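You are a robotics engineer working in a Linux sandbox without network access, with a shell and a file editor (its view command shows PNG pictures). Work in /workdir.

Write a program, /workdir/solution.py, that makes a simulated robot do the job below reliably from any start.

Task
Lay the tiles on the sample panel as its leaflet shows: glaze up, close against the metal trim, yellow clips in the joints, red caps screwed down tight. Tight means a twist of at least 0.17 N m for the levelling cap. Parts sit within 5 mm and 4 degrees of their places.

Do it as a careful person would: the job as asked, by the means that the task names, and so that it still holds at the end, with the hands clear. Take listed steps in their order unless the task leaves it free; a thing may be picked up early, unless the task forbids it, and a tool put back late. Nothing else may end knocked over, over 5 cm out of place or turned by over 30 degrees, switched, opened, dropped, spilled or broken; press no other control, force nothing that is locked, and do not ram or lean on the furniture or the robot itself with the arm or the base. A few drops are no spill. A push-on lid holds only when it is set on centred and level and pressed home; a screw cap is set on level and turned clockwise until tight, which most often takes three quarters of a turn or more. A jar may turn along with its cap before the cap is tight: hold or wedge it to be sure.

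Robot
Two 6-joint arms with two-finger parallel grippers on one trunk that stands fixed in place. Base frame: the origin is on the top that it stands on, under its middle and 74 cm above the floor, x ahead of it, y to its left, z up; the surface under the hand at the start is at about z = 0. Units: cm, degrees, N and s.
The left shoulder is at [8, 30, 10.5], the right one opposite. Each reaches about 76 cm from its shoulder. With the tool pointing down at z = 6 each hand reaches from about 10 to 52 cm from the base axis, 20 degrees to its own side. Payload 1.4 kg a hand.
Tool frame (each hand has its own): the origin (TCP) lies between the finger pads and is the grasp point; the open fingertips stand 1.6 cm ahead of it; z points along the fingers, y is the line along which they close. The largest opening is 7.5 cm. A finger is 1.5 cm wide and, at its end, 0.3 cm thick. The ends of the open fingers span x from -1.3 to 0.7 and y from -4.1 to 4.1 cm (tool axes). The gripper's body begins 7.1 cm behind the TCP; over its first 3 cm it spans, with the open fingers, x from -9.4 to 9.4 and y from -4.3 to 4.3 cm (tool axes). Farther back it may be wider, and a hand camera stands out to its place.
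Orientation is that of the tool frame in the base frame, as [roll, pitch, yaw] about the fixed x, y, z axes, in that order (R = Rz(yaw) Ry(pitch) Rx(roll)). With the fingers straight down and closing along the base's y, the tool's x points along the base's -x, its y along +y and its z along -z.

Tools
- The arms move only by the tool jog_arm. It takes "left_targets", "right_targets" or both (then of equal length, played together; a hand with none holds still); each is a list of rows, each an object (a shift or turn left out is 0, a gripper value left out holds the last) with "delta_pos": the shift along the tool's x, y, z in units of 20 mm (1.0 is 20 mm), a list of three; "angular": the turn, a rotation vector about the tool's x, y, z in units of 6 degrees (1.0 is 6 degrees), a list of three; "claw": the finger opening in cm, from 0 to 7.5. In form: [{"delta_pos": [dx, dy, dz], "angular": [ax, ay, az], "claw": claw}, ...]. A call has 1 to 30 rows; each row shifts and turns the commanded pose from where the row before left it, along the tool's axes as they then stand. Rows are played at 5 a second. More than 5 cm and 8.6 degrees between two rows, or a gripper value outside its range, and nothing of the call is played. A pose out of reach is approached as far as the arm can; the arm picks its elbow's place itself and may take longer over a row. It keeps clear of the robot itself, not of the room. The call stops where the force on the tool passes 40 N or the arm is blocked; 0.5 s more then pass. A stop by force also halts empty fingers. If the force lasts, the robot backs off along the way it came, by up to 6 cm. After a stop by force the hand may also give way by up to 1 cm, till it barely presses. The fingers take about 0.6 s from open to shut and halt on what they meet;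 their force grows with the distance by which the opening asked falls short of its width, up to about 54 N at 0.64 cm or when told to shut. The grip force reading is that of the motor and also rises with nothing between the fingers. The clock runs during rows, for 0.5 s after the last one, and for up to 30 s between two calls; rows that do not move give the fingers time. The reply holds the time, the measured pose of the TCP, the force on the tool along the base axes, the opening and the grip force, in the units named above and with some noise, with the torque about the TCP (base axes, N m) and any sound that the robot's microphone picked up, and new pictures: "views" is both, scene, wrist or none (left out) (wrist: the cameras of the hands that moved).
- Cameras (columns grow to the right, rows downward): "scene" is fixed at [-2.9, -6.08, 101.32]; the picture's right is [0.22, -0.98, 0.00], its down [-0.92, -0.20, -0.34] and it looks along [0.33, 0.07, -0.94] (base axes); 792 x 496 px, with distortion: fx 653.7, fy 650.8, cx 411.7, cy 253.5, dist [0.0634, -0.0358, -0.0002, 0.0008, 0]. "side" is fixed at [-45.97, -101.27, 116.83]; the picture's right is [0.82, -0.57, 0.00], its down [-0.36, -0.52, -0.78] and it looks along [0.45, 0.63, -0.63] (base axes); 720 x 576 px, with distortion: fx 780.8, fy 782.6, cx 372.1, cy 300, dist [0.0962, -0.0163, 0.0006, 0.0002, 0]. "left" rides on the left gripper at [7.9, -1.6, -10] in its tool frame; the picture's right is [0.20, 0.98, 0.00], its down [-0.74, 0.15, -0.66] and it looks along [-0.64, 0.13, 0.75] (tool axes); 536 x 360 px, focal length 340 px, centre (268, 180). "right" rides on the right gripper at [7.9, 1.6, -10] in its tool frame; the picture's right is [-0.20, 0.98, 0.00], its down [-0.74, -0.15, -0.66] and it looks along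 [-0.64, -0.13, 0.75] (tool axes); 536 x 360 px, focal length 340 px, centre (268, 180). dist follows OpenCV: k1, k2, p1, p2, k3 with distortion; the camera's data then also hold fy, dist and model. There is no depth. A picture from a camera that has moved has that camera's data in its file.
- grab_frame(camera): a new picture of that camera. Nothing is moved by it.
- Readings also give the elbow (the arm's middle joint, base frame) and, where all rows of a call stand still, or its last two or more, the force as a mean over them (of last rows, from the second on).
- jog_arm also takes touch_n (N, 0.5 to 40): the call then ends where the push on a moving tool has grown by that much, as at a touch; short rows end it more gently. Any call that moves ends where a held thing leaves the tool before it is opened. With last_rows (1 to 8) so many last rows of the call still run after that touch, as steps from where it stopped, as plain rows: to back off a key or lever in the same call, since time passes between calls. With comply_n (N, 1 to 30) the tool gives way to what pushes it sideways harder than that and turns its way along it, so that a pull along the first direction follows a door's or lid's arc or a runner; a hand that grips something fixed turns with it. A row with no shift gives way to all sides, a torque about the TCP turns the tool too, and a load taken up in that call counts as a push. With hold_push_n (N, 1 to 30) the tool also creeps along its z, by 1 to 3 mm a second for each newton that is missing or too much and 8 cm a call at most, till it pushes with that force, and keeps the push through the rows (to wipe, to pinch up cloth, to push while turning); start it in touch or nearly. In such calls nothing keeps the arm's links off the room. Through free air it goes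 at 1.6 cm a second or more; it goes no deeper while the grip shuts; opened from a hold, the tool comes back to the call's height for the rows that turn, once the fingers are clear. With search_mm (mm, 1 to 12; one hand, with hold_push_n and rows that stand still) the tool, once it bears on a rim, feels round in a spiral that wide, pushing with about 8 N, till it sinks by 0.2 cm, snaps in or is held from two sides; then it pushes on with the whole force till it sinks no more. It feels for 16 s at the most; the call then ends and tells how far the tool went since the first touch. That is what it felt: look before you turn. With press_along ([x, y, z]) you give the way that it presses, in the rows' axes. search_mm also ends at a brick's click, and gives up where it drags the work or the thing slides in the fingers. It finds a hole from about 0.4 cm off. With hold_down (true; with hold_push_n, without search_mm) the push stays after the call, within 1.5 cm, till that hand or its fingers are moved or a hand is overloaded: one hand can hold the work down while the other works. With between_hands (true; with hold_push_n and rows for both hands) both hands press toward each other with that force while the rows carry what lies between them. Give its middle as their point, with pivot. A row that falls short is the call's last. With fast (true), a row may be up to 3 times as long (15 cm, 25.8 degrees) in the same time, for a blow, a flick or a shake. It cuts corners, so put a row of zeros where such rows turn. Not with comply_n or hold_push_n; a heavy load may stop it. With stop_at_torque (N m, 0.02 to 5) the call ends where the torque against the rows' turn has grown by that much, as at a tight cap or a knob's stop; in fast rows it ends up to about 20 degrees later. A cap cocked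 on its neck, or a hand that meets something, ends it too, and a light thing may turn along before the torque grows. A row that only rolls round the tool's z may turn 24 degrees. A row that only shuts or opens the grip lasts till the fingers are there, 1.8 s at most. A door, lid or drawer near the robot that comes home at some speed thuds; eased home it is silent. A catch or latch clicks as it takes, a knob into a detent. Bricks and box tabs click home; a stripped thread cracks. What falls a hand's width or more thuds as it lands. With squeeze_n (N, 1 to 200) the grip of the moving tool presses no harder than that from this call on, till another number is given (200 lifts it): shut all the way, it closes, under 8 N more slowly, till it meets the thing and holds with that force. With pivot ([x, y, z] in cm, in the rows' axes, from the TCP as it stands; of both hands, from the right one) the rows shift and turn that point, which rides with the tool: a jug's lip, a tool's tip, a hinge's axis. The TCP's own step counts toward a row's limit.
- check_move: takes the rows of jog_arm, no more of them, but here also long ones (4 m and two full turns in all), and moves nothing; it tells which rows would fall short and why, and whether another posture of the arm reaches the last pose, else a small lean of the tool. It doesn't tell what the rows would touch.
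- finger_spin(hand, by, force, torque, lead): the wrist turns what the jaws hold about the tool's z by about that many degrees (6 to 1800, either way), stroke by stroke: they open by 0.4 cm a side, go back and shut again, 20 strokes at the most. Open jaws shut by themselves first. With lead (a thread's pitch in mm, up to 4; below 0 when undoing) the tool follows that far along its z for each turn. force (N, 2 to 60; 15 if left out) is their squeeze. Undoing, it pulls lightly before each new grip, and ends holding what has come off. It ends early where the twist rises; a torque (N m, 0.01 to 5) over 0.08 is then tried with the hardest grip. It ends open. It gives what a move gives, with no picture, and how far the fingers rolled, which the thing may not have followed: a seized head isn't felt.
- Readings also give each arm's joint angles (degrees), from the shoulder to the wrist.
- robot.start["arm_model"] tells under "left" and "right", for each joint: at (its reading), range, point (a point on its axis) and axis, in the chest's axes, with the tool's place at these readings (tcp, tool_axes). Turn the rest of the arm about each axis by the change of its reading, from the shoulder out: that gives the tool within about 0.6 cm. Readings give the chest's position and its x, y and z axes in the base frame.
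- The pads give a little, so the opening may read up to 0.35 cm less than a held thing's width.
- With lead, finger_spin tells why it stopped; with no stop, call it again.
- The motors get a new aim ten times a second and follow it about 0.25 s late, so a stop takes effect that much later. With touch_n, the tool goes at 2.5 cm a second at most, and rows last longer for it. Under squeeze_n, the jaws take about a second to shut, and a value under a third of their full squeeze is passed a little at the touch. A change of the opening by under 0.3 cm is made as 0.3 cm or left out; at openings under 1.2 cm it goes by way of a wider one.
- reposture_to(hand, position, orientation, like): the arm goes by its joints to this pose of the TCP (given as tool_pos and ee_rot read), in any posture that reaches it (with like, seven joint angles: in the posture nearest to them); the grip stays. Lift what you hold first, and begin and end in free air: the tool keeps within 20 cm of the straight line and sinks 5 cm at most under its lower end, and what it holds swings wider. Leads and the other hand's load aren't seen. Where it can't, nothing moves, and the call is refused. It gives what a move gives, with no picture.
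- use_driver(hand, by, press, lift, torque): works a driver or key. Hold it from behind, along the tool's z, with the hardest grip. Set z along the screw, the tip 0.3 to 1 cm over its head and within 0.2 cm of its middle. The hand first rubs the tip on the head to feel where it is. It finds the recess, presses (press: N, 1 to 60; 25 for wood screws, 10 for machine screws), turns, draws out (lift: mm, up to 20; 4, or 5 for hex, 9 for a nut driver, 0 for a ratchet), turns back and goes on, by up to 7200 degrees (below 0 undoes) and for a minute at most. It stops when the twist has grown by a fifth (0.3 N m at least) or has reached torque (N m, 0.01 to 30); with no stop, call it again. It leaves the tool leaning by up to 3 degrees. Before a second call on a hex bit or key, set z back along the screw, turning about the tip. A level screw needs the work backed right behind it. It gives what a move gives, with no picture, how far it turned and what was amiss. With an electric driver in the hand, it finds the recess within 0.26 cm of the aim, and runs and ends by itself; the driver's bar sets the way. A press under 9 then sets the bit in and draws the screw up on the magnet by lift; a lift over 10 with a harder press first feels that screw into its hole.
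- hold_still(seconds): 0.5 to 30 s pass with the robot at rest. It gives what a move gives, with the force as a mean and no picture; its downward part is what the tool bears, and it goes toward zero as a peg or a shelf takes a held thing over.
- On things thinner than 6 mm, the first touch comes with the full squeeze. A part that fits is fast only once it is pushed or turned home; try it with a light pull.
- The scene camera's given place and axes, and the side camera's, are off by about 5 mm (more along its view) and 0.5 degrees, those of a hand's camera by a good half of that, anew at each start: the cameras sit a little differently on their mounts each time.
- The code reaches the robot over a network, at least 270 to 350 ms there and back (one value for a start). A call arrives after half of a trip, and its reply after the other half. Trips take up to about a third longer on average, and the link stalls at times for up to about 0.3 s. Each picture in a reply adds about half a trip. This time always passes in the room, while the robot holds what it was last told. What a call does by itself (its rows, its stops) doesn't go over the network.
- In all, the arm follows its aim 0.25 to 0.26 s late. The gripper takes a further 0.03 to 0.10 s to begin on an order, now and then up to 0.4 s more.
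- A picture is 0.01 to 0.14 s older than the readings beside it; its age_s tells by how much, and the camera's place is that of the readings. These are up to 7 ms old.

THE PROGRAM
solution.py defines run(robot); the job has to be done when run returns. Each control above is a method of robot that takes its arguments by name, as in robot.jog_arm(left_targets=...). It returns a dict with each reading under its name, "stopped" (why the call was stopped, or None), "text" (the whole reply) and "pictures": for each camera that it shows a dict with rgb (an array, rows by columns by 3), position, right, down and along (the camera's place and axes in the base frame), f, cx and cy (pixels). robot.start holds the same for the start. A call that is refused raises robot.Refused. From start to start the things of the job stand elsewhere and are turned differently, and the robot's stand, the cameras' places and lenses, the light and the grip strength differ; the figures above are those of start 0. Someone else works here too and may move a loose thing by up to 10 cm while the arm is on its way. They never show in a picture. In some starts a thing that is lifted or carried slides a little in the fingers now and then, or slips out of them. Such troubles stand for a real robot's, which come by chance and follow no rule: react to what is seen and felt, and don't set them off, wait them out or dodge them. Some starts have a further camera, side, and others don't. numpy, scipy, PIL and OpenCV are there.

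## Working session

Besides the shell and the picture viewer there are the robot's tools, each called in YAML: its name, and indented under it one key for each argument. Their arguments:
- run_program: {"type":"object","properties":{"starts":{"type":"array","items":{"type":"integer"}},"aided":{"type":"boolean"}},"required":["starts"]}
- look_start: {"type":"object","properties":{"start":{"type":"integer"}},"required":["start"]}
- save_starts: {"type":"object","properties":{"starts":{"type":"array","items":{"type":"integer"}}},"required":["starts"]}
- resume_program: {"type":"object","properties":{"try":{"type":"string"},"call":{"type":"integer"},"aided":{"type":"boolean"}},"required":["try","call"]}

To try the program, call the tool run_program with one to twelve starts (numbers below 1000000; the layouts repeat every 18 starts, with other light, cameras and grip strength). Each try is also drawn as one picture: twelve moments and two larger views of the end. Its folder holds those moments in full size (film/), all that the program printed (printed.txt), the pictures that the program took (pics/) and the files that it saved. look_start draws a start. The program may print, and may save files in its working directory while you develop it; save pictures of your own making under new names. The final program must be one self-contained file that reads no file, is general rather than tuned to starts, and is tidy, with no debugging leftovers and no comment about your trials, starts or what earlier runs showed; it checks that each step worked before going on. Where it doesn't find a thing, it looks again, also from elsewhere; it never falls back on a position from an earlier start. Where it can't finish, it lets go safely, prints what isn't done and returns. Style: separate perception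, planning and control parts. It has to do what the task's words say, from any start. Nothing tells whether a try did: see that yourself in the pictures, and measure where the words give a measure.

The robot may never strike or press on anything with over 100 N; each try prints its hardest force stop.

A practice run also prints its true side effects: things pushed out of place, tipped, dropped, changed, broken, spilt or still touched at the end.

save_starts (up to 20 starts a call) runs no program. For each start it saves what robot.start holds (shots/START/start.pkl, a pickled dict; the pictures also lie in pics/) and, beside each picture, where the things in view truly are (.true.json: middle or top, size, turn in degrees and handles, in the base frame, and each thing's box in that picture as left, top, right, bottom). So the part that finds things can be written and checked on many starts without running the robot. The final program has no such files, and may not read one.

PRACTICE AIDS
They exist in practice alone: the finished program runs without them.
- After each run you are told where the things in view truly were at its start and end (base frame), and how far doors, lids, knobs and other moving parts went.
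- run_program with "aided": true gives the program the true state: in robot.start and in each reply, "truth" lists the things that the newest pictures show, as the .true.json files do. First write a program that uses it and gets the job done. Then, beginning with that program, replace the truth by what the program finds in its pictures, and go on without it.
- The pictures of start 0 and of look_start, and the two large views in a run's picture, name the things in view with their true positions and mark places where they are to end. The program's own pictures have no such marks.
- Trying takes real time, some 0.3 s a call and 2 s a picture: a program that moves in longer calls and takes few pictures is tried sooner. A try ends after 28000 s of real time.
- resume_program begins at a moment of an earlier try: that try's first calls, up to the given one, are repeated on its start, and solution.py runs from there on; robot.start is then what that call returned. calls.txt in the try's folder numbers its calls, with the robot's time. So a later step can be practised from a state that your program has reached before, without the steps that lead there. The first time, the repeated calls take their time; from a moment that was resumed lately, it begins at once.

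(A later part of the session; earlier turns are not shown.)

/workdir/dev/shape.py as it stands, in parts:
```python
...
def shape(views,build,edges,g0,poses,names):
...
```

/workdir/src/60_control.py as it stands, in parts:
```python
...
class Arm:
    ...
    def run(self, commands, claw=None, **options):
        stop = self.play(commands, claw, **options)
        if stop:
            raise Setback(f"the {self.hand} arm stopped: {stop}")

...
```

```bash
cd /workdir && cat src/30_vision.py; for s in 19 20 21 26 27 28 29 30 32 33 34; do echo == $s; awk '/take cap/{f=1} f&&/held/' runs/026_start$s/log.txt | sed 's/.*held//' | cut -c1-130; done
```

```text
# ======================================================================================
# Perception: pictures, edges and model fits
# ======================================================================================

def sample(image, pixels):
    """The image's values at any array of pixel positions; zero outside of it."""
    flat = pixels.reshape(-1, 2).astype(np.float32) - 0.5
    count = len(flat)
    flat = np.vstack([flat, np.zeros((1000 - count % 1000, 2), np.float32)]).reshape(-1, 1000, 2)
    values = cv2.remap(image, np.clip(flat, -9, 9999), None, cv2.INTER_LINEAR)
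    return values.reshape((-1,) + image.shape[2:])[:count].reshape(pixels.shape[:-1] + image.shape[2:])


def ramp(values, low, high):
    return np.clip((values - low) / (high - low), 0, 1).astype(np.float32)


class View:
    """One picture, its camera's pose, and the part of it that the gripper leaves free."""

    def __init__(self, picture, opening=None):
        self.opening = opening
        self.rgb = cv2.GaussianBlur(np.asarray(picture["rgb"], np.float32), (0, 0), 0.6)
        self.focal = np.array([picture["f"], picture.get("fy", picture["f"])])
        self.centre = np.array([picture["cx"], picture["cy"]])
        self.distortion = np.array(picture.get("dist", np.zeros(5)), float)
        axes = np.array([picture["right"], picture["down"], picture["along"]])
        self.pose = make_pose(picture["position"], squared_up(axes.T))
        self.free = np.ones(self.rgb.shape[:2], np.float32)
        self.log = np.log(self.rgb + 8)
        self.channels = {"bright": np.log(self.rgb.mean(2) + 8)}

    def channel(self, name):
        """An image that is high where things have that colour."""
        if name not in self.channels:
            red, green, blue = self.log[..., 0], self.log[..., 1], self.log[..., 2]
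            if name == "yellow":
                value = (ramp(green - blue - 1.3 * np.maximum(red - green, 0.15), 0.12, 0.55)
                         * ramp(red - green, -0.15, 0))
            elif name == "red":
                value = ramp(red - green, 0.45, 0.85) * ramp(green - blue, 0.55, 0.35)
            elif name == "green":
                value = green - red
            else:
                value = blue - 1.5 * np.maximum(green - red + 0.02, 0)
            self.channels[name] = value
        return self.channels[name]

    def project(self, points):
        local = (np.asarray(points, float) - self.pose[:3, 3]) @ self.pose[:3, :3]
        flat = local[..., :2] / np.maximum(local[..., 2:], 0.05)
        if self.distortion.any():
            square = np.minimum((flat ** 2).sum(-1, keepdims=True), 1.5)
            flat = flat * (1 + self.distortion[0] * square + self.distortion[1] * square ** 2)
        return flat * self.focal + self.centre

    def rays(self, pixels):
        seen = flat = (np.asarray(pixels, float) - self.centre) / self.focal
        for _ in range(4 if self.distortion.any() else 0):
            square = (flat ** 2).sum(-1, keepdims=True)
            flat = seen / (1 + self.distortion[0] * square + self.distortion[1] * square ** 2)
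        return np.concatenate([flat, np.ones_like(flat[..., :1])], -1) @ self.pose[:3, :3].T

    def on_level(self, pixels, height):
        """Where the pixels' rays meet a level plane."""
        rays = self.rays(pixels)
        return self.pose[:3, 3] + rays * (height - self.pose[2, 3]) / np.minimum(rays[..., 2:], -1e-3)

    def pixel_grid(self):
        rows, columns = np.indices(self.free.shape)
        return np.dstack([columns, rows]) + 0.5

    def cover(self, pieces, margin=0):
        """The mask of what these convex pieces cover."""
        mask = np.zeros(self.free.shape, np.uint8)
        for piece in pieces:
            pixels = np.clip(self.project(piece) - 0.5, -3000, 3000)
            cv2.fillConvexPoly(mask, cv2.convexHull(np.round(pixels * 8).astype(np.int32)), 1, shift=3)
        if margin:
            mask = cv2.dilate(mask, cv2.getStructuringElement(cv2.MORPH_ELLIPSE, (2 * margin + 1,) * 2))
        return mask > 0

    def mask_gripper(self, tool):
        self.free[self.cover([apply(tool, piece) for piece in finger_pieces(self.opening)], 3)] = 0
        rays = self.rays(self.pixel_grid()) @ tool[:3, :3]
        self.free[np.arctan2(-rays[..., 0], rays[..., 2]) > 58 * DEG] = 0

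    def around(self, point, radius):
        """The piece of this view that holds a ball; None if the ball is out of the picture."""
        pixels = self.project(point + box((-radius,) * 3, (radius,) * 3))
        left, top = np.clip(pixels.min(0), 0, None).astype(int)
        right, bottom = np.minimum(pixels.max(0), self.free.shape[::-1]).astype(int)
        if min(right - left, bottom - top) < 8:
            return None
        piece = copy.copy(self)
        piece.rgb, piece.log, piece.free = (image[top:bottom, left:right] for image in (self.rgb, self.log, self.free))
        piece.channels = {name: image[top:bottom, left:right] for name, image in self.channels.items()}
        piece.centre = self.centre - (left, top)
        return piece

    def shows(self, points):
        return sample(self.free, self.project(points)) > 0.99


def hidden(eye, points, boxes):
    """Which points lie behind or in one of the boxes, each a pose with two corners."""
    behind = np.zeros(len(points), bool)
    for pose, low, high in boxes:
        back = inv(pose)
        start = apply(back, eye)
        way = apply(back, points) - start
        way[np.abs(way) < 1e-9] = 1e-9
        first, second = (np.asarray(low) - start) / way, (np.asarray(high) - start) / way
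        enter, leave = np.minimum(first, second).max(1), np.maximum(first, second).min(1)
        behind |= (enter < leave) & (enter < 0.998) & (leave > 0)
    return behind


def outline(view, pose, pieces, spacing=4.0):
    """Points on the outline of a body made of convex pieces, with the body to their left."""
    pixels = [view.project(apply(pose, piece)) for piece in pieces]
    hulls = [cv2.convexHull(p.astype(np.float32), clockwise=True, returnPoints=False).ravel() for p in pixels]
    points, directions = [], []
    for i, (piece, seen, hull) in enumerate(zip(pieces, pixels, hulls)):
        following = np.roll(hull, -1)
        ends = np.r_[0, np.cumsum(norm(seen[following] - seen[hull], axis=1))]
        marks = np.arange(spacing / 2, ends[-1], max(spacing, ends[-1] / 200))
        side = np.searchsorted(ends, marks) - 1
        share = ((marks - ends[side]) / (ends[side + 1] - ends[side]))[:, None]
        first, second = piece[hull[side]], piece[following[side]]
        here = first + share * (second - first)
        way = unit(seen[following[side]] - seen[hull[side]])
        outside = view.project(apply(pose, here)) + 1.5 * way[:, ::-1] * (-1, 1)
        keep = np.ones(len(here), bool)
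        for j, (other, other_hull) in enumerate(zip(pixels, hulls)):
            if j != i:
                corners = other[other_hull]
                way, offsets = np.roll(corners, -1, 0) - corners, outside[:, None] - corners
                keep &= (offsets[..., 0] * way[:, 1] - offsets[..., 1] * way[:, 0]).min(1) < 0
        points.append(here[keep])
        directions.append(unit(second - first)[keep])
    return np.vstack(points), np.vstack(directions)


def edge_axes(view, points, directions):
    """The pixels of points on edges, with the edges' tangents and their normals to the left."""
    pixels = view.project(points)
    tangent = unit(view.project(points + 0.01 * directions) - pixels)
    return pixels, tangent, tangent[:, ::-1] * (1, -1)


def find_edges(view, points, directions, cue, reach):
    """Seeks an edge across each point, within reach pixels. The cue's channel rises to the
    left of the direction; "any" takes every change of colour. Gives which points could be
    looked at, which of them have an edge, the edges' pixels, and their normals."""
    pixels, tangent, normal = edge_axes(view, points, directions)
    offsets = np.arange(-np.ceil(reach) - 1.5, np.ceil(reach) + 1.6, 0.5)
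    grid = (pixels[:, None, None] + offsets[:, None, None] * normal[:, None, None]
            + np.array([-1.2, 0, 1.2])[:, None] * tangent[:, None, None])
    free = (sample(view.free, grid) > 0.99).all(2)
    free = free[:, 2:] & free[:, :-2]
    offsets = offsets[1:-1]
    looked = free[:, np.abs(offsets) <= 1.5].all(1)
    colours = sample(view.rgb, grid).mean(2)
    change = norm(colours[:, 2:] - colours[:, :-2], axis=2)
    if cue == "any":
        strength, least = change / (colours[:, 1:-1].mean(2) + 8), 0.035
    else:
        profile = sample(view.channel(cue), grid).mean(2)
        strength, least = profile[:, 2:] - profile[:, :-2], 0.08 if cue in ("yellow", "red") else 0.018
    strength = strength * free
    rows, last = np.arange(len(points)), len(offsets) - 2
    best = np.clip((strength * np.exp(-0.5 * (offsets / reach) ** 2)).argmax(1), 1, last)
    found = looked & (strength[rows, best] > least)
    if cue in ("bright", "white", "green"):
        level = colours[..., 1] - colours[..., 0] if cue == "green" else np.exp(profile)
        change = level[:, 2:] - level[:, :-2]
    for _ in range(3):
        before, here, after = (change[rows, best + k] for k in (-1, 0, 1))
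        best = np.clip(best + (after > np.maximum(here, before)) - (before > np.maximum(here, after)), 1, last)
    before, here, after = (change[rows, best + k] for k in (-1, 0, 1))
    found &= (here >= before) & (here >= after) & free[rows, best]
    distance = offsets[best] + np.clip(0.25 * (before - after) / np.minimum(before - 2 * here + after, -1e-9), -1, 1)
    return looked, found, pixels + distance[:, None] * normal, normal


class Fit:
    """A fitted pose with its covariance, and how many of the edges looked for agree with it."""

    def __init__(self, pose, covariance, agreed, looked):
        self.pose, self.covariance, self.agreed, self.looked = pose, covariance, agreed, looked
        self.share, self.merit = agreed / max(looked, 1), 3 * agreed - 2 * looked


def fit_edges(views, edges, prior, covariance, blockers=(), start=None, reaches=(6, 4, 3, 2, 2), noise=1.0):
    """Fits a body's pose to the views. edges(view, pose) lists its (points, directions, cue)."""
    pose = prior if start is None else start
    stiffness = information = inv(covariance)
    agreed = looked = 0
    for reach in reaches:
        matches, looked = [], 0
        for view in views:
            for points, directions, cue in edges(view, pose):
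                placed = apply(pose, points)
                keep = view.shows(placed) & ~hidden(view.pose[:3, 3], placed, blockers)
                if keep.any():
                    seen, found, pixels, normals = find_edges(
                        view, placed[keep], directions[keep] @ pose[:3, :3].T, cue, reach)
                    matches.append((view, points[keep][found], pixels[found], normals[found]))
                    looked += seen.sum()
        for _ in range(3):
            information, pull, agreed = stiffness.copy(), stiffness @ step_between(pose, prior), 0
            for view, points, pixels, normals in matches:
                placed = apply(pose, points)
                here = view.project(placed)
                errors = ((pixels - here) * normals).sum(1)
                slope = np.stack([((view.project(placed + 1e-3 * axis) - here) * normals).sum(1) / 1e-3
                                  for axis in np.eye(3)], 1)
                jacobian = np.hstack([slope, np.cross(placed - pose[:3, 3], slope)])
                weights = 1 / (1 + (errors / (0.35 * max(reach, 2 * noise))) ** 2) ** 1.5 / noise ** 2
                information += jacobian.T @ (jacobian * weights[:, None])
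                pull += jacobian.T @ (weights * errors)
                agreed += (np.abs(errors) < 0.9 * max(1.0, noise)).sum()
            pose = nudged(pose, np.linalg.solve(information, pull))
    return Fit(pose, inv(information), int(agreed), int(looked))


def step_grid(*ranges):
    """All steps whose six components come from these (largest, spacing) pairs; None keeps one at 0."""
    values = [np.arange(-round(r[0] / r[1]), round(r[0] / r[1]) + 1) * r[1] if r else [0.0] for r in ranges]
    return np.stack(np.meshgrid(*values), -1).reshape(-1, 6)


def search_edges(view, edges, pose, steps, blockers=(), span=2.5):
    """The pose, one of these steps away, with the most contrast across the body's edges."""
    score = -1e-3 * norm(steps, axis=1)
    for points, directions, cue in edges(view, pose):
        placed = apply(pose, points)
        keep = ~hidden(view.pose[:3, 3], placed, blockers)
        if cue == "any" or not keep.any():
            continue
        normal = edge_axes(view, placed[keep], directions[keep] @ pose[:3, :3].T)[2]
        pixels = view.project(placed[keep] + steps[:, None, :3] + np.cross(steps[:, None, 3:], placed[keep] - pose[:3, 3]))
        inner, outer = pixels + span * normal, pixels - span * normal
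        contrast = np.clip(sample(view.channel(cue), inner) - sample(view.channel(cue), outer), -0.1, 0.3)
        score += (contrast * (sample(view.free, inner) * sample(view.free, outer) > 0.99)).sum(1)
    return nudged(pose, steps[score.argmax()])


def joined(segments):
    points, directions = zip(*(along(*segment) for segment in segments))
    return np.vstack(points), np.vstack(directions)


def circle_edge(radius, height, count):
    points = ring(radius, height, count)
    return points, unit(np.cross(EZ, points * (1, 1, 0)))


def rib_segments():
    half = RIB_WIDTH / 2
    for y in RIBS:
        yield (-17.9, y - half, RIB_TOP), (-0.5, y - half, RIB_TOP), 14
        yield (-0.5, y + half, RIB_TOP), (-17.9, y + half, RIB_TOP), 14
        yield (RIB_ENDS[0], y + 0.1, RIB_TOP), (RIB_ENDS[0], y - 0.1, RIB_TOP), 1
        yield (RIB_ENDS[1], y - 0.1, RIB_TOP), (RIB_ENDS[1], y + 0.1, RIB_TOP), 1


RIB_EDGES = joined(rib_segments())
RIM_EDGES = joined([
    ((0, -0.5, TRIM_TOP), (0, -31, TRIM_TOP), 40), ((1, 0.5, TRIM_TOP), (1, -31, TRIM_TOP), 40),
    ((-0.5, 0, TRIM_TOP), (-17.6, 0, TRIM_TOP), 25), ((0.5, 1, TRIM_TOP), (-17.6, 1, TRIM_TOP), 25),
    ((PANEL_LOW[0], 0.5, SLAB_TOP), (PANEL_LOW[0], -31.3, SLAB_TOP), 40),
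    ((-18.2, PANEL_LOW[1], SLAB_TOP), (0.5, PANEL_LOW[1], SLAB_TOP), 25),
    ((-18.07, 0.2, TRIM_TOP), (-18.07, 0.8, TRIM_TOP), 2), ((0.2, -31.42, TRIM_TOP), (0.8, -31.42, TRIM_TOP), 2)])
CROSS_RIMS = joined([((x, -0.5, z), (x, -31, z), 40) for x, z in (
    (0, TRIM_TOP), (1, TRIM_TOP), (0, SLAB_TOP), (PANEL_LOW[0], SLAB_TOP), (PANEL_LOW[0], BOARD_TOP))])[0]


def panel_edges(view, pose):
    points, directions = RIB_EDGES
    placed = apply(pose, points)
    pixels, _, normal = edge_axes(view, placed, directions @ pose[:3, :3].T)
    across = view.project(placed + RIB_WIDTH * np.cross(EZ, directions) @ pose[:3, :3].T) - pixels
    wide = np.abs((across * normal).sum(1)) > 2.8
    return [(points[wide], directions[wide], "bright"), (*RIM_EDGES, "any")]


def tile_edges(view, pose, colour, blockers):
    """The rim of the glaze: on a side that the camera faces, where it meets the brown body."""
    eye, edges = view.pose[:3, 3], []
    corners = np.array([(1, -1, 0), (1, 1, 0), (-1, 1, 0), (-1, -1, 0)]) * TILE / 2
    for first, second, count in zip(corners, np.roll(corners, -1, 0), (44, 16, 44, 16)):
        points, directions = along(first + 0.03 * (second - first), second + 0.03 * (first - second), count)
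        outward = np.cross(directions[0], EZ)
        top, seam = points + TILE[2] * EZ - GLAZE_ROUNDING * outward, points + GLAZE_START * EZ
        facing = unit(apply(inv(pose), eye) - top) @ outward > (0.1 if colour == "green" else 0.45)
        open_side = ~hidden(eye, apply(pose, seam + 0.7 * outward), blockers) & facing
        edges.append((top[~open_side], directions[~open_side], colour))
        edges.append((seam[open_side], directions[open_side], "green"))
    return edges


def part_edges(kind, blockers=()):
    def edges(view, pose):
        if kind.shape == "tile":
            return tile_edges(view, pose, kind.colour, blockers)
        found = [(*outline(view, pose, kind.pieces, 3.0), kind.colour)]
        if kind is CAP and unit(view.pose[:3, 3] - apply(pose, CAP_HEIGHT * EZ)) @ pose[:3, 2] > 0.35:
            points, directions = circle_edge(BORE_RADIUS, CAP_HEIGHT, 20)
            found.append((points, -directions, "bright"))
        return found
    return edges


def fit_part(view, kind, prior, covariance, blockers=(), start=None, reach=7, noise=0.0):
    return fit_edges([view], part_edges(kind, blockers), prior, covariance, blockers, start,
                     [*range(reach, 2, -2), 3, 2.5], max(noise, kind.edge_noise))


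def finger_edges(view, _):
    segments = []
    for side in (1, -1):
        corners = (FINGER_OUTLINE + view.opening / 2 * EY) * (1, side, 1)
        for first, second, count, trim in zip(corners, corners[1:], (16, 6, 1, 10, 12), (0.08, 0.15, 0.3, 0.1, 0.1)):
            ends = first + trim * (second - first), second + trim * (first - second)
            segments.append((*ends[::side], count))
    return [(*joined(segments), "bright")]


== 19
 70/79 d [-0.07 -0.01 -0.16 0.58 0.5 0.06] est-true [-0.08 0.09 0.06] true [-25.6 -17.2 3.5] yaw 88 tilt 0
 53/77 d [0.01 0.02 0.09 -2.17 3.3 0.06] est-true [0.16 -0.02 -0.19] true [-5.4 -4.7 9.8] yaw 127 tilt 1
 54/79 d [-0.19 0. 0.06 0.44 2.82 0.] est-true [-0.07 -0.05 0.03] true [-23.8 -34.2 3.6] yaw 8 tilt 0
 64/79 d [0.07 -0.02 -0.33 -0.36 -3.4 0.03] est-true [0.04 0.18 0.05] true [-5.3 -20.1 9.7] yaw 27 tilt 3
 67/79 d [-0.11 -0.01 -0.04 0.52 -0.19 -0.02] est-true [0.17 -0.07 0.47] true [-28.5 -27.4 3.1] yaw -148 tilt 28
 61/78 d [-0.01 0. 0.05 -0.72 0.73 0.01] est-true [0.1 0.03 0.] true [-10.6 -10.9 9.5] yaw -111 tilt 1
 69/86 d [-0.11 0.02 -0.21 -0.15 -0.35 0.01] est-true [0.3 0.09 0.06] true [-39.4 -34.3 2.9] yaw -78 tilt 1
 70/86 d [-0.01 0.02 0.12 -0.55 1.42 0.04] est-true [0.09 0.1 0.01] true [-10.6 -25.8 9.6] yaw -116 tilt 1
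== 20
 75/81 d [-0.09 -0. 0.2 0.92 1.15 -0.04] est-true [-0.24 1.18 0.14] true [-28.4 -20.1 3.3] yaw -8 tilt 26
 60/79 d [-0.03 0.02 0.14 -0.97 2.74 0.02] est-true [-0.04 -0.11 -0.11] true [-5.2 -6. 9.8] yaw -21 tilt 1
 56/79 d [-0.01 0. 0.02 0.04 -0.2 0.03] est-true [-0.08 -0.18 -0.03] true [-5. -4.4 9.4] yaw -22 tilt 3
 73/82 d [-0.04 -0. -0.18 0.37 0.2 -0.] est-true [-0.23 -0.46 0.6] true [-27.2 -38.3 3.7] yaw -135 tilt 0
 64/82 d [0.03 -0.01 -0.15 -0.48 -1.42 0.02] est-true [-0.2 -0.08 0.19] true [-5.2 -19.8 9.] yaw -99 tilt 1
 76/83 d [0.09 0. -0.28 0.58 -0.34 0.] est-true [-0.18 -0.49 0.46] true [-38.2 -25.5 2.6] yaw -15 tilt 0
 66/81 d [-0. -0.02 0.09 0.78 2.84 -0.06] est-true [-0.01 -0.05 -0.11] true [-10.8 -10.8 9.5] yaw -25 tilt 1
 71/80 d [-0.16 -0.01 -0.1 0.56 0.64 -0.01] est-true [0.09 -0.2 -0.05] true [-24.1 -47.2 3.8] yaw 25 tilt 0
 72/80 d [-0. 0.02 0.02 -0.4 0.24 0.] est-true [0.03 0.01 0.05] true [-10.3 -25.9 9.8] yaw 65 tilt 1
== 21
 53/77 d [-0.28 0.04 0.44 1.72 9.97 0.03] est-true [0.27 -0.34 -0.56] true [-25.7 -18.9 3.5] yaw 150 tilt 0
 52/78 d [-0.06 -0. 0.07 0.26 -0.02 -0.01] est-true [0.65 0.08 -0.69] true [-5.8 -4.9 10.6] yaw -174 tilt 11
 66/82 d [0.04 -0.02 -0.23 0.5 0.01 -0.01] est-true [-0.03 0.01 0.13] true [-24.2 -26.2 3.3] yaw -90 tilt 1
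 59/81 d [-0.03 0.01 -0.02 -0.31 -0.94 0.04] est-true [-0.01 0.29 0.1] true [-5.1 -20.1 9.6] yaw -79 tilt 0
 71/82 d [0.02 -0.02 -0.03 0.45 0.41 -0.03] est-true [0.13 -0.18 0.56] true [-37.7 -30.9 2.4] yaw 56 tilt 1
 65/82 d [0.02 -0. -0.13 -0.17 -1.59 0.01] est-true [0.08 0.11 0.09] true [-10.6 -10.9 9.3] yaw 113 tilt 1
 66/83 d [-0.01 0.03 -0.1 -0. -1. 0.02] est-true [-0.04 -0.06 0.19] true [-26.5 -32.7 3.4] yaw 35 tilt 0
 71/83 d [-0.04 0. 0.16 -0.44 1.54 0.05] est-true [0.06 0.06 0.02] true [-10.6 -25.7 9.6] yaw 12 tilt 1
== 26
 68/81 d [0. -0.01 -0.27 0.43 0.94 -0.02] est-true [0.01 0.01 0.03] true [-26.9 -18.9 3.6] yaw -171 tilt 1
 57/80 d [0. -0.01 -0.11 -0.06 -1.49 0.02] est-true [-0.08 0.08 0.06] true [-5.3 -4.7 9.7] yaw -148 tilt 2
 72/82 d [-0.04 -0.01 -0.16 0.24 -0.26 -0.05] est-true [0.09 -0.01 0.1] true [-24.2 -50.6 3.6] yaw 150 tilt 0
 77/81 d [-0.02 -0. 0.04 -0.04 0.33 0.01] est-true [0.04 0.08 0.03] true [-5.1 -20.2 10.] yaw -112 tilt 1
 68/83 d [0.18 -0.02 -0.24 0.14 -0.71 0.01] est-true [-0.06 0.11 0.27] true [-26.8 -27.3 3.3] yaw -40 tilt 1
 59/82 d [-0.05 0.02 0.07 -0.02 0.33 0.01] est-true [0.16 0.11 0.02] true [-10.4 -10.8 9.4] yaw -14 tilt 1
 75/79 d [-0.13 -0. -0.04 -0.22 0.03 0.] est-true [0.14 -0.05 0.05] true [-27.2 -39.4 3.5] yaw 38 tilt 0
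 70/78 d [0.02 -0.01 -0.04 0.9 -0.03 -0.02] est-true [0. 0.04 0.13] true [-10.4 -25.9 9.5] yaw 158 tilt 1
== 27
 74/86 d [-0.02 -0.02 -0.21 0.29 -0.64 0.] est-true [-0.19 0.12 0.17] true [-27.5 -26.6 3.3] yaw 50 tilt 1
 60/86 d [0.01 -0. -0.07 -0.55 -0.33 0.] est-true [-0.08 0.09 0.12] true [-5.1 -5.2 9.9] yaw 93 tilt 0
 73/87 d [0.14 -0. -0.17 0.21 -0.18 -0.02] est-true [-0.17 -0.04 0.25] true [-25.4 -33.8 3.2] yaw 126 tilt 1
 63/88 d [0.02 -0.01 -0.17 -0.21 -1.71 -0.01] est-true [-0.1 0.2 0.12] true [-5.1 -20.3 9.7] yaw 162 tilt 1
 75/82 d [-0.01 0.02 -0.04 -0.14 0.88 -0.02] est-true [0.05 -0.02 -0.03] true [-24.2 -19.3 3.5] yaw -90 tilt 1
 66/83 d [-0.01 0.02 0.01 -0.65 -0.05 0.01] est-true [0.03 0.03 0.01] true [-10.6 -10.8 9.8] yaw 13 tilt 1
 79/87 d [0.04 0.02 -0.14 -0.31 1.21 -0.02] est-true [0.12 0.14 -0.] true [-27.1 -41.2 3.6] yaw 107 tilt 0
 64/89 d [-0.01 0.02 0.03 -0.36 0.45 0.03] est-true [0.05 0.04 -0.02] true [-10.9 -25.8 9.7] yaw 111 tilt 1
== 28
 78/85 d [0.05 -0. 0.02 -0.08 0.51 -0.] est-true [-0.1 0.07 0.08] true [-22.4 -16.9 3.2] yaw -137 tilt 1
 59/83 d [-0.04 0. 0.14 0.53 2.67 -0.03] est-true [0.06 0.02 -0.03] true [-5.3 -4.9 9.9] yaw 161 tilt 1
 78/84 d [0.02 -0.03 -0.32 0.86 -0.02 -0.04] est-true [-0.09 -0.06 0.52] true [-33.6 -29.1 2.4] yaw -127 tilt 1
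 65/85 d [0.03 0. -0.16 -0.67 -1.78 0.04] est-true [-0.1 0.14 0.25] true [-5.3 -20.1 9.] yaw -84 tilt 1
 77/82 d [-0.02 -0.02 -0.24 0.88 -0.4 0.02] est-true [0.09 -0.07 0.42] true [-36.4 -17.7 2.6] yaw 105 tilt 0
 71/82 d [-0.01 -0. 0.07 0.64 1.72 -0.] est-true [0.02 -0.01 -0.08] true [-10.7 -10.9 9.5] yaw 84 tilt 1
 79/79 d [-0.06 0.01 -0.19 -0.05 -0.36 -0.] est-true [0.01 -0.05 0.08] true [-23.4 -29.8 3.5] yaw -153 tilt 1
 69/80 d [-0.01 0.01 0.04 -0.33 0.42 0.03] est-true [0.03 0.05 0.07] true [-10.5 -25.8 9.6] yaw -157 tilt 0
== 29
 68/85 d [-0. 0. -0.15 0.27 0.74 -0.01] est-true [-0.02 -0.16 0.21] true [-35.4 -20.4 2.7] yaw -145 tilt 1
 61/84 d [0.01 -0.01 -0.08 -0.37 -0.24 0.01] est-true [0.05 0.08 0.07] true [-5.3 -4.9 9.5] yaw -91 tilt 1
 69/85 d [-0.02 -0.01 -0.18 0.47 0.48 -0.04] est-true [-0.07 -0.08 0.31] true [-37.3 -27.8 2.5] yaw -19 tilt 0
 65/85 d [0. -0.01 -0.12 -0.16 -1.37 -0.02] est-true [0.04 0.18 0.13] true [-5.3 -20.1 9.7] yaw 24 tilt 1
 71/84 d [0.07 -0.01 0.03 1.22 1.17 0.] est-true [0.05 -0.01 -0.05] true [-25. -19.8 3.3] yaw -175 tilt 1
 50/83 d [-0.01 -0.01 0.11 0.65 3.17 0.] est-true [-0.01 -0.09 -0.1] true [-10.6 -10.9 9.9] yaw 144 tilt 2
 81/81 d [-0.14 0.01 0.07 -0.02 0.57 0.] est-true [0.35 -0.17 -0.16] true [-29.1 -44.3 3.2] yaw -92 tilt 19
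 70/81 d [-0.01 0.01 0.04 -0.38 0.31 0.03] est-true [0.04 0.06 0.09] true [-10.8 -26. 9.5] yaw -157 tilt 1
== 30
 77/81 d [0. 0. -0.17 0.13 0.17 -0.02] est-true [-0.11 0.07 0.08] true [-24.1 -26.3 3.5] yaw -90 tilt 1
 68/79 d [-0.02 0.01 0.09 0.05 2.27 -0.01] est-true [0.08 -0.06 -0.06] true [-5.1 -5. 9.5] yaw -86 tilt 0
 73/83 d [0.07 -0.01 -0.13 0.35 -0.38 -0.03] est-true [0. -0.06 0.3] true [-33.6 -24.3 2.6] yaw -73 tilt 1
 66/85 d [0.01 -0.01 -0.14 -0.34 -1.44 0.01] est-true [-0.08 0.15 0.24] true [-5.3 -20.1 9.5] yaw -35 tilt 1
 69/79 d [-0.2 -0. 0.08 -0.07 1.18 0.01] est-true [0.12 0.03 0.06] true [-32.8 -14.9 2.8] yaw 85 tilt 0
 62/80 d [0.02 0.01 0.33 -0.92 0.36 -0.01] est-true [0.21 0.02 -0.09] true [-10.7 -10.9 9.6] yaw 129 tilt 2
 79/86 d [0.04 -0. -0.15 0.14 0.67 0.04] est-true [0.12 0.06 0.08] true [-27.5 -43.1 3.6] yaw -126 tilt 1
 76/86 d [0. 0.02 -0.01 -0.59 0.07 0.02] est-true [0.01 0.05 0.05] true [-10.4 -26.3 9.6] yaw -95 tilt 1
== 32
 65/83 d [-0.03 -0.01 -0.19 0.46 0.86 -0.01] est-true [-0.11 0.04 0.01] true [-23.1 -21.2 3.5] yaw 121 tilt 1
 55/83 d [-0. 0. 0.05 -0.72 2.27 -0.04] est-true [0.09 0.11 -0.16] true [-5.2 -5.1 9.9] yaw 145 tilt 1
 69/88 d [-0. -0.02 -0.31 0.46 -0.91 0.03] est-true [-0.08 0.01 0.23] true [-21.3 -29.3 3.4] yaw -93 tilt 1
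 65/88 d [-0.03 -0. 0.01 0.04 -0.48 -0.01] est-true [0.06 0.09 0.16] true [-5.2 -20.2 9.8] yaw -109 tilt 0
 69/82 d [-0.11 -0.02 -0.12 0.55 0.71 -0.01] est-true [-0.06 0.12 0.32] true [-39.1 -21.5 2.7] yaw -31 tilt 0
 60/81 d [-0.03 0. 0.06 -0.3 0.66 -0.02] est-true [0.13 0.1 -0.07] true [-10.6 -10.9 9.7] yaw -11 tilt 1
 77/84 d [0.01 -0. -0.02 -0.06 0.87 0.01] est-true [0.08 0.07 -0.07] true [-25. -48.3 3.7] yaw -56 tilt 1
 70/84 d [-0.01 0.01 0.02 -0.19 0.26 -0.03] est-true [0.03 0.14 0.05] true [-10.3 -26.1 9.8] yaw -72 tilt 1
== 33
 75/80 d [0.07 -0.01 -0.13 0.85 0.7 -0.03] est-true [-0.17 -0.14 0.15] true [-36.2 -20.5 2.7] yaw -86 tilt 0
 43/79 d [-0.04 0.01 0.09 -0.37 1.27 0.04] est-true [0.01 -0.05 -0.04] true [-5.2 -4.7 9.7] yaw -84 tilt 1
 66/81 d [0.05 -0.01 -0.28 -0.1 -0.45 0.05] est-true [-0.18 0.12 0.23] true [-25.9 -20.1 3.4] yaw -96 tilt 1
 58/81 d [-0.05 0.01 0.03 0.15 -0.3 -0.01] est-true [0.01 0.07 0.05] true [-5.2 -20.2 9.7] yaw -74 tilt 0
 70/79 d [0.11 -0. -0.07 1.22 1.47 -0.04] est-true [-0.04 -0.15 0.22] true [-37.7 -33.1 2.6] yaw -171 tilt 0
 53/78 d [-0. 0. -0.01 0.59 -0.04 0.] est-true [0.09 0.03 -0.14] true [-10.7 -10.6 9.4] yaw -129 tilt 2
 51/79 d [-0.05 0.02 0.18 1.4 7.01 -0.11] est-true [0.23 -0.27 -0.44] true [-24.2 -33.3 3.6] yaw -90 tilt 1
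 44/78 d [-0.07 0.02 0.26 0.93 3.46 -0.05] est-true [0.78 -0.25 -0.68] true [-11.1 -26. 9.7] yaw -70 tilt 7
== 34
 69/81 d [-0.05 0. -0.22 0.5 0.9 0.03] est-true [-0.06 -0.18 0.32] true [-35.6 -18.9 2.6] yaw 0 tilt 0
 49/81 d [-0.05 0.01 0.13 0.04 2.9 0.01] est-true [0. -0.1 -0.16] true [-5.1 -4.7 10.] yaw -6 tilt 2
 66/88 d [0.12 -0.01 -0.33 0.29 -0.32 -0.04] est-true [-0.17 -0.11 0.68] true [-35.4 -30.8 2.3] yaw 111 tilt 1
 61/87 d [-0.04 -0.01 -0.02 0.02 -1. 0.] est-true [-0.07 0.1 0.22] true [-5. -20. 9.4] yaw 149 tilt 0
 58/81 d [-0.1 -0. -0.1 1.08 1.06 0.05] est-true [0.06 0.02 -0.03] true [-22.9 -25.2 3.4] yaw 8 tilt 0
 47/80 d [-0.05 -0. 0.1 0.08 1.78 -0.] est-true [0.14 -0.09 -0.13] true [-10.8 -10.9 9.7] yaw 12 tilt 2
 66/83 d [0.02 -0. -0.08 0.33 -0.53 -0.03] est-true [-0.05 0.16 0.28] true [-32.4 -25.1 2.5] yaw 176 tilt 0
 70/83 d [-0.02 0.01 0.13 -0.53 1.45 0.03] est-true [0. 0.09 -0.03] true [-10.4 -25.9 9.6] yaw 138 tilt 1
```

```bash
cd /workdir && grep -n "held 53/77" runs/026_start21/log.txt | cut -c1-60; cat dev/sh.py | head -70; python - <<'E'
import subprocess
subprocess.run("python dev/mt.py 3 3 026_start33:99 026_start33:100 026_start33:95",shell=True)
import cv2
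im=cv2.imread('/workdir/dev/m.png');h,w=im.shape[:2];w//=3
import numpy as np
cv2.imwrite('/workdir/dev/m.png',np.hstack([im[420:950,i*w+560:i*w+1060] for i in range(3)]))
E
```

```text
186:[361 700] look#82 l panel 60/61 corr [-0.03 0. -0.04 0.0
# sh.py run cols scale i j k...   (overlay of believed state; t = truth)
import sys
exec(open('/workdir/dev/lib.py').read())
KN={k.name:k for k in KINDS}
def shot(run,i,cache={}):
    if run not in cache:cache[run]=pickle.load(open(run+'/shots.pkl','rb'))
    s=cache[run][i];v=View(s['reply']['pictures'][s['hand']],s['opening']);v.pose=s['mount'];v.mask_gripper(np.eye(4));v.pose=s['tool']@s['mount'];return s,v
if __name__=='__main__' and sys.argv[0].endswith('sh.py'):
    run,cols,sc=sys.argv[1],int(sys.argv[2]),float(sys.argv[3]);ims=[]
    for a in sys.argv[4:]:
        s,v=shot(run,int(a.rstrip('r')));items=[]
        if not a.endswith('r'):
            items=[(panel_edges,s['panel']),(finger_edges,s['tool'])]
            for n,p,sure,laid,held in s.get('after',s['parts']):
                if held:p=s['tool']@s['in_hand']
                if (apply(inv(v.pose),p[:3,3])[2]>6) and (sure or held):items.append((part_edges(KN[n]),p))
        im=overlay(v,items,sc);cv2.putText(im,a,(5,20),0,.7,(0,0,255),2);ims.append(im)
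    tiled(ims,cols)
```

View /workdir/dev/m.png

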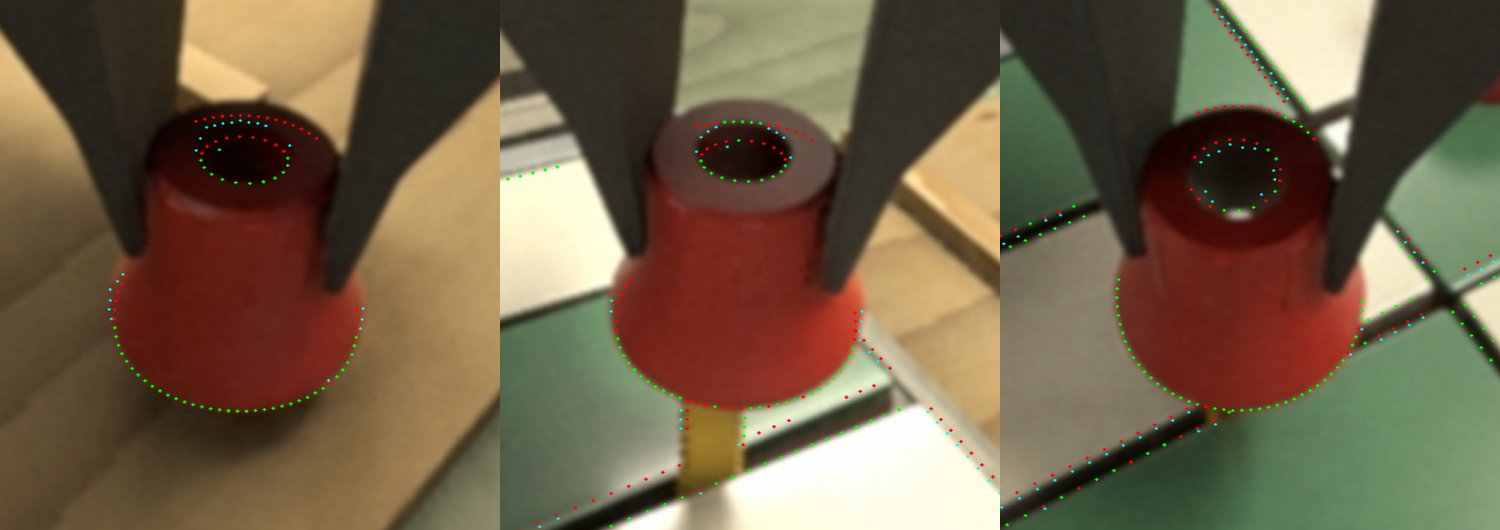

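```bash
cd /workdir && cat dev/build.py; ls dev; cat dev/hook.py 2>/dev/null | head -170
```

```text
import sys,glob,base64,zlib
# build.py final | build.py script.py [checkpoint.pkl]
s=''.join(open(f).read() for f in sorted(glob.glob('/workdir/src/*.py'))).rstrip()+'\n'
if sys.argv[1]=='final':s=''.join(l for l in s.splitlines(True) if '#dev' not in l)
else:
    s+='\nRESUME=%r\n'%(base64.b64encode(zlib.compress(open(sys.argv[2],'rb').read())).decode() if len(sys.argv)>2 else None)
    s+=open('/workdir/dev/hook.py').read()+open(sys.argv[1]).read()
compile(s,'s','exec');open('/workdir/solution.py','w').write(s)
ba.py
ba0.pkl
ba1.pkl
ba2.py
base0.py
build.py
caps.py
crop.py
ed.py
edge_rows.pkl
films.py
fing.pkl
fing.py
fing2.py
g.py
h.py
hist.py
hook.py
jl.py
kfit.py
kfit2.py
kin.py
l15.png
leaf.py
leafs.png
lg.sh
lib.py
m.png
m2.png
mont.py
mont0.png
mont1.png
mont2.png
mt.py
off.py
sh.py
shape.py
shape2.py
t.py
t_blob.py
t_col.py
t_depth.py
t_edge.py
t_held.py
t_loc.py
t_plan.py
t_scene.py
t_slide.py
t_tile.py
tab.py
tr.py
u.py
x1.py
x2.py
x3.py
zoom.py
# ---- dev hook ----
import pickle,os,time,traceback,sys,types,base64,zlib
np.set_printoptions(precision=2,suppress=True,linewidth=220)
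SHOTS=[];JOB=[None];CALLS=[0];TRACE=[]
def T_():return JOB[0].link.readings.get('time',0)
LOG=[]
def P_(*a):LOG.append(' '.join(('[%d %.0f] '%(CALLS[0],T_())+' '.join(map(str,a))).split()).replace('[ ','[').replace(' ]',']'))
def sdeg(s):return np.r_[s[:3],s[3:]/DEG]
def truth_local(reply,kind,guess):
    th=reply.get('truth') or []
    if isinstance(th,dict):th=th.get('things',[])
    pn=[t for t in th if 'panel' in t['name']]
    if pn:JOB[0].tp=flat_pose((*pn[0]['centre'][:2],0),(pn[0]['yaw']+90)*DEG)@make_pose((8.6,15.3,0))
    c=[t for t in th if kind.name.split()[0] in t['name']]
    if not c or not hasattr(JOB[0],'tp'):return ''
    L=[apply(inv(JOB[0].tp),t['centre']) for t in c];g=apply(inv(JOB[0].bench.panel)@guess,(0,0,kind.corners[:,2].max()/2))
    i=int(np.argmin([norm(l-g) for l in L]));return 'est-true %s true %s yaw %.0f tilt %d'%(g-L[i],L[i],c[i]['yaw'],c[i]['tilt'])
_call=Link.call
def call(self,control,**k):
    CALLS[0]+=1;cm={h:a.command for h,a in JOB[0].arms.items()};r=_call(self,control,**k)
    if r.get('stopped'):P_('STOP',r['stopped'])
    TRACE.append((CALLS[0],control,k,{a:b for a,b in r.items() if a not in('pictures',)},cm))
    if r.get('pictures'):self.last=r
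    return r
Link.call=call
_look=Eyes.look
def look(self,arm,**k):
    before=arm.tool;ih=arm.in_hand.copy();rec=dict(hand=arm.hand,before=before,in_hand0=ih,load=arm.load and arm.load.kind.name,panel0=self.bench.panel,parts=[(p.kind.name,p.pose.copy(),p.sure,p.slot is not None,p.held) for p in self.bench.parts])
    try:v=_look(self,arm,**k)
    finally:
        rec.update(call=CALLS[0],reply=self.link.last,opening=arm.opening,mount=self.mounts.get(arm.hand),tool=arm.tool,panel=self.bench.panel,in_hand=arm.in_hand,angles=arm.angles,reading=arm.reading);SHOTS.append(rec)
    rec['after']=rec['parts'];f=getattr(v,'panel_fit',None);o='look#%d %s'%(len(SHOTS)-1,arm.hand[0])
    if f:o+=' panel %d/%d %s corr %s'%(f.agreed,f.looked,'' if v.shows_panel else 'REJ',sdeg(step_between(inv(rec['panel0'])@before,inv(self.bench.panel)@arm.tool)))
    if arm.load is not None:o+=' | held %d/%d d %s %s'%(v.load_fit.agreed,v.load_fit.looked,sdeg(step_between(ih,arm.in_hand)),truth_local(self.link.last,arm.load.kind,arm.load.pose))
    P_(o);return v
Eyes.look=look
_measure=Eyes.measure
def measure(self,view,part,*a,**k):
    b=part.pose;ok=_measure(self,view,part,*a,**k);f=view.part_fit;SHOTS[-1]['after']=[(p.kind.name,p.pose.copy(),p.sure,p.slot is not None,p.held) for p in self.bench.parts]
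    P_('  measure',part.kind.name,ok,'%d/%d'%(f.agreed,f.looked),'d',sdeg(step_between(b,f.pose)),truth_local(self.link.last,part.kind,f.pose),'tilt %.0f'%(tilt_of(f.pose)/DEG));return ok
Eyes.measure=measure
_locate=Eyes.locate
def locate(self,view,part,*a,**k):
    b=part.pose;sd=_locate(self,view,part,*a,**k);f=view.part_fit;SHOTS[-1]['after']=[(p.kind.name,p.pose.copy(),p.sure,p.slot is not None,p.held) for p in self.bench.parts];e=JOB[0].bench.offset(part.slot,part)
    P_('  locate',part.kind.name,'sd',sd,'%d/%d'%(f.agreed,f.looked),'d',step_between(b,f.pose)[:2],truth_local(self.link.last,part.kind,f.pose),'ERR %s %.1f'%(e[0][:3 if part.kind is CAP else 2],e[1]/DEG));return sd
Eyes.locate=locate
_note=Bench.note
def note(self,kind,pose,sure):
    if sure:P_('  detect',kind.name,pose[:3,3],'tilt %.0f'%(tilt_of(pose)/DEG),truth_local(JOB[0].link.last,kind,pose))
    return _note(self,kind,pose,sure)
Bench.note=note
_adv=Arm.advance
def advance(self,tool,d,*a,**k):
    r=_adv(self,tool,d,*a,**k);P_('  advance short %.2f'%r,'lag',sdeg(step_between(self.reading,self.command)),'F',self.link.readings[self.hand+'_ft_force']);return r
Arm.advance=advance
_feel=Arm.feel
def feel(self,tool,d):
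    _feel(self,tool,d);P_('  feel past %.2f'%((self.tool-tool)[:3,3]@d),'lag',sdeg(step_between(self.reading,self.command))[:3],truth_local(self.link.readings,self.load.kind,self.tool@self.in_hand))
Arm.feel=feel
_relax=Arm.relax
def relax(self,*a,**k):
    P_('  relax lag',sdeg(step_between(self.reading,self.command)),'F',self.link.readings[self.hand+'_ft_force'],'load at',(inv(JOB[0].bench.panel)@self.tool@self.in_hand)[:3,3]);return _relax(self,*a,**k)
Arm.relax=relax
_print=print
def print(*a,**k):P_('PRINT',*a)
_strain=Screwing.strain
def strain(self,*a):
    h=self.heading;r=_strain(self,*a);P_('  strain from %.0f to %.0f turned %.0f peak %.2f'%(h/DEG,self.heading/DEG,self.turned/DEG,r));return r
Screwing.strain=strain
_fill=Job.fill
def fill(self,slot):
    _fill(self,slot);checkpoint(str(slot))
Job.fill=fill
_take=Job.take
def take(self,arm,part,grip,rel):
    P_('take',part.kind.name,arm.hand,part.pose[:3,3],'lean %.0f'%(-np.arcsin(grip.pose[2,0])/DEG),'w',grip.width);return _take(self,arm,part,grip,rel)
Job.take=take
_aside=Job.put_aside
def put_aside(self,arm,h):
    p=arm.load;_aside(self,arm,h);P_('put aside',p.kind.name,p.pose[:3,3],'tilt %.0f'%(tilt_of(p.pose)/DEG))
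Job.put_aside=put_aside
_flp=Eyes.find_loose_parts
def flp(self,view):
    _flp(self,view);P_('scan',' '.join('%s%s(%.0f,%.0f,%.1f)'%(p.kind.name[:2],'' if p.sure else '?',*p.pose[:3,3]) for p in self.bench.parts if p.loose))
Eyes.find_loose_parts=flp
def state_of(job):
    b=job.bench;c=b.calibration
    return dict(calls=CALLS[0],state=c.state,cov=c.covariance,seen=c.last_seen_from,board=b.board,mounts=job.eyes.mounts,given=job.eyes.given_mounts,readings={k:v for k,v in job.link.readings.items() if k not in('pictures','truth')},
      parts=[(KINDS.index(p.kind),{k:v for k,v in vars(p).items() if k not in('kind','slot','grips_tried')},job.slots.index(p.slot) if p.slot else None) for p in b.parts],
      slots=[{k:v for k,v in vars(s).items() if k not in('kind','part','pose','under')} for s in job.slots],
      arms={h:(a.command,a.trim,b.parts.index(a.load) if a.load else None,a.in_hand) for h,a in job.arms.items()},
      start={k:job.link.robot.start[k] for k in('arm_model','chest position','chest axes')} if not hasattr(job,'start0') else job.start0)
def restore(job,d):
    b=job.bench;c=b.calibration;CALLS[0]=d['calls'];job.start0=d['start'];job.eyes.given_mounts=d['given']
    c.state,c.covariance,c.last_seen_from,b.board,job.eyes.mounts=d['state'],d['cov'],d['seen'],d['board'],d['mounts']
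    for s,v in zip(job.slots,d['slots']):vars(s).update(v)
    for k,v,s in d['parts']:
        p=Part(KINDS[k],v['pose']);vars(p).update(v);b.parts.append(p)
        if s is not None:p.slot=job.slots[s];p.slot.part=p;p.slot.done=d['slots'][s].get('done',True)
    for h,(cm,tr,l,ih) in d['arms'].items():
        a=job.arms[h];a.command,a.trim,a.in_hand=cm,tr,ih;a.load=None if l is None else b.parts[l]
def checkpoint(name):
    P_('== checkpoint',name);pickle.dump(state_of(JOB[0]),open('ck_%03d.pkl'%CALLS[0],'wb'))
def make_job(robot):
    d=pickle.loads(zlib.decompress(base64.b64decode(RESUME))) if RESUME else None
    if d:
        for k,v in d['start'].items():robot.start[k]=v
        if 'left' not in (robot.start.get('pictures') or {}) or 'right' not in robot.start['pictures']:
            robot.start['pictures']={h:dict(rgb=np.zeros((9,9,3)),f=1,cx=0,cy=0,right=EX,down=EY,along=EZ,position=EX) for h in HANDS}
        for k,v in d['readings'].items():robot.start.setdefault(k,v)
    job=JOB[0]=Job(robot);job.link.last=robot.start
    if d:restore(job,d)
    return job
def dump():
    open('log.txt','w').write('\n'.join(LOG)+'\n');_print('\n'.join(l[:150] for l in LOG[-1:]));pickle.dump(SHOTS,open('shots.pkl','wb'));pickle.dump(TRACE,open('trace.pkl','wb'))
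```

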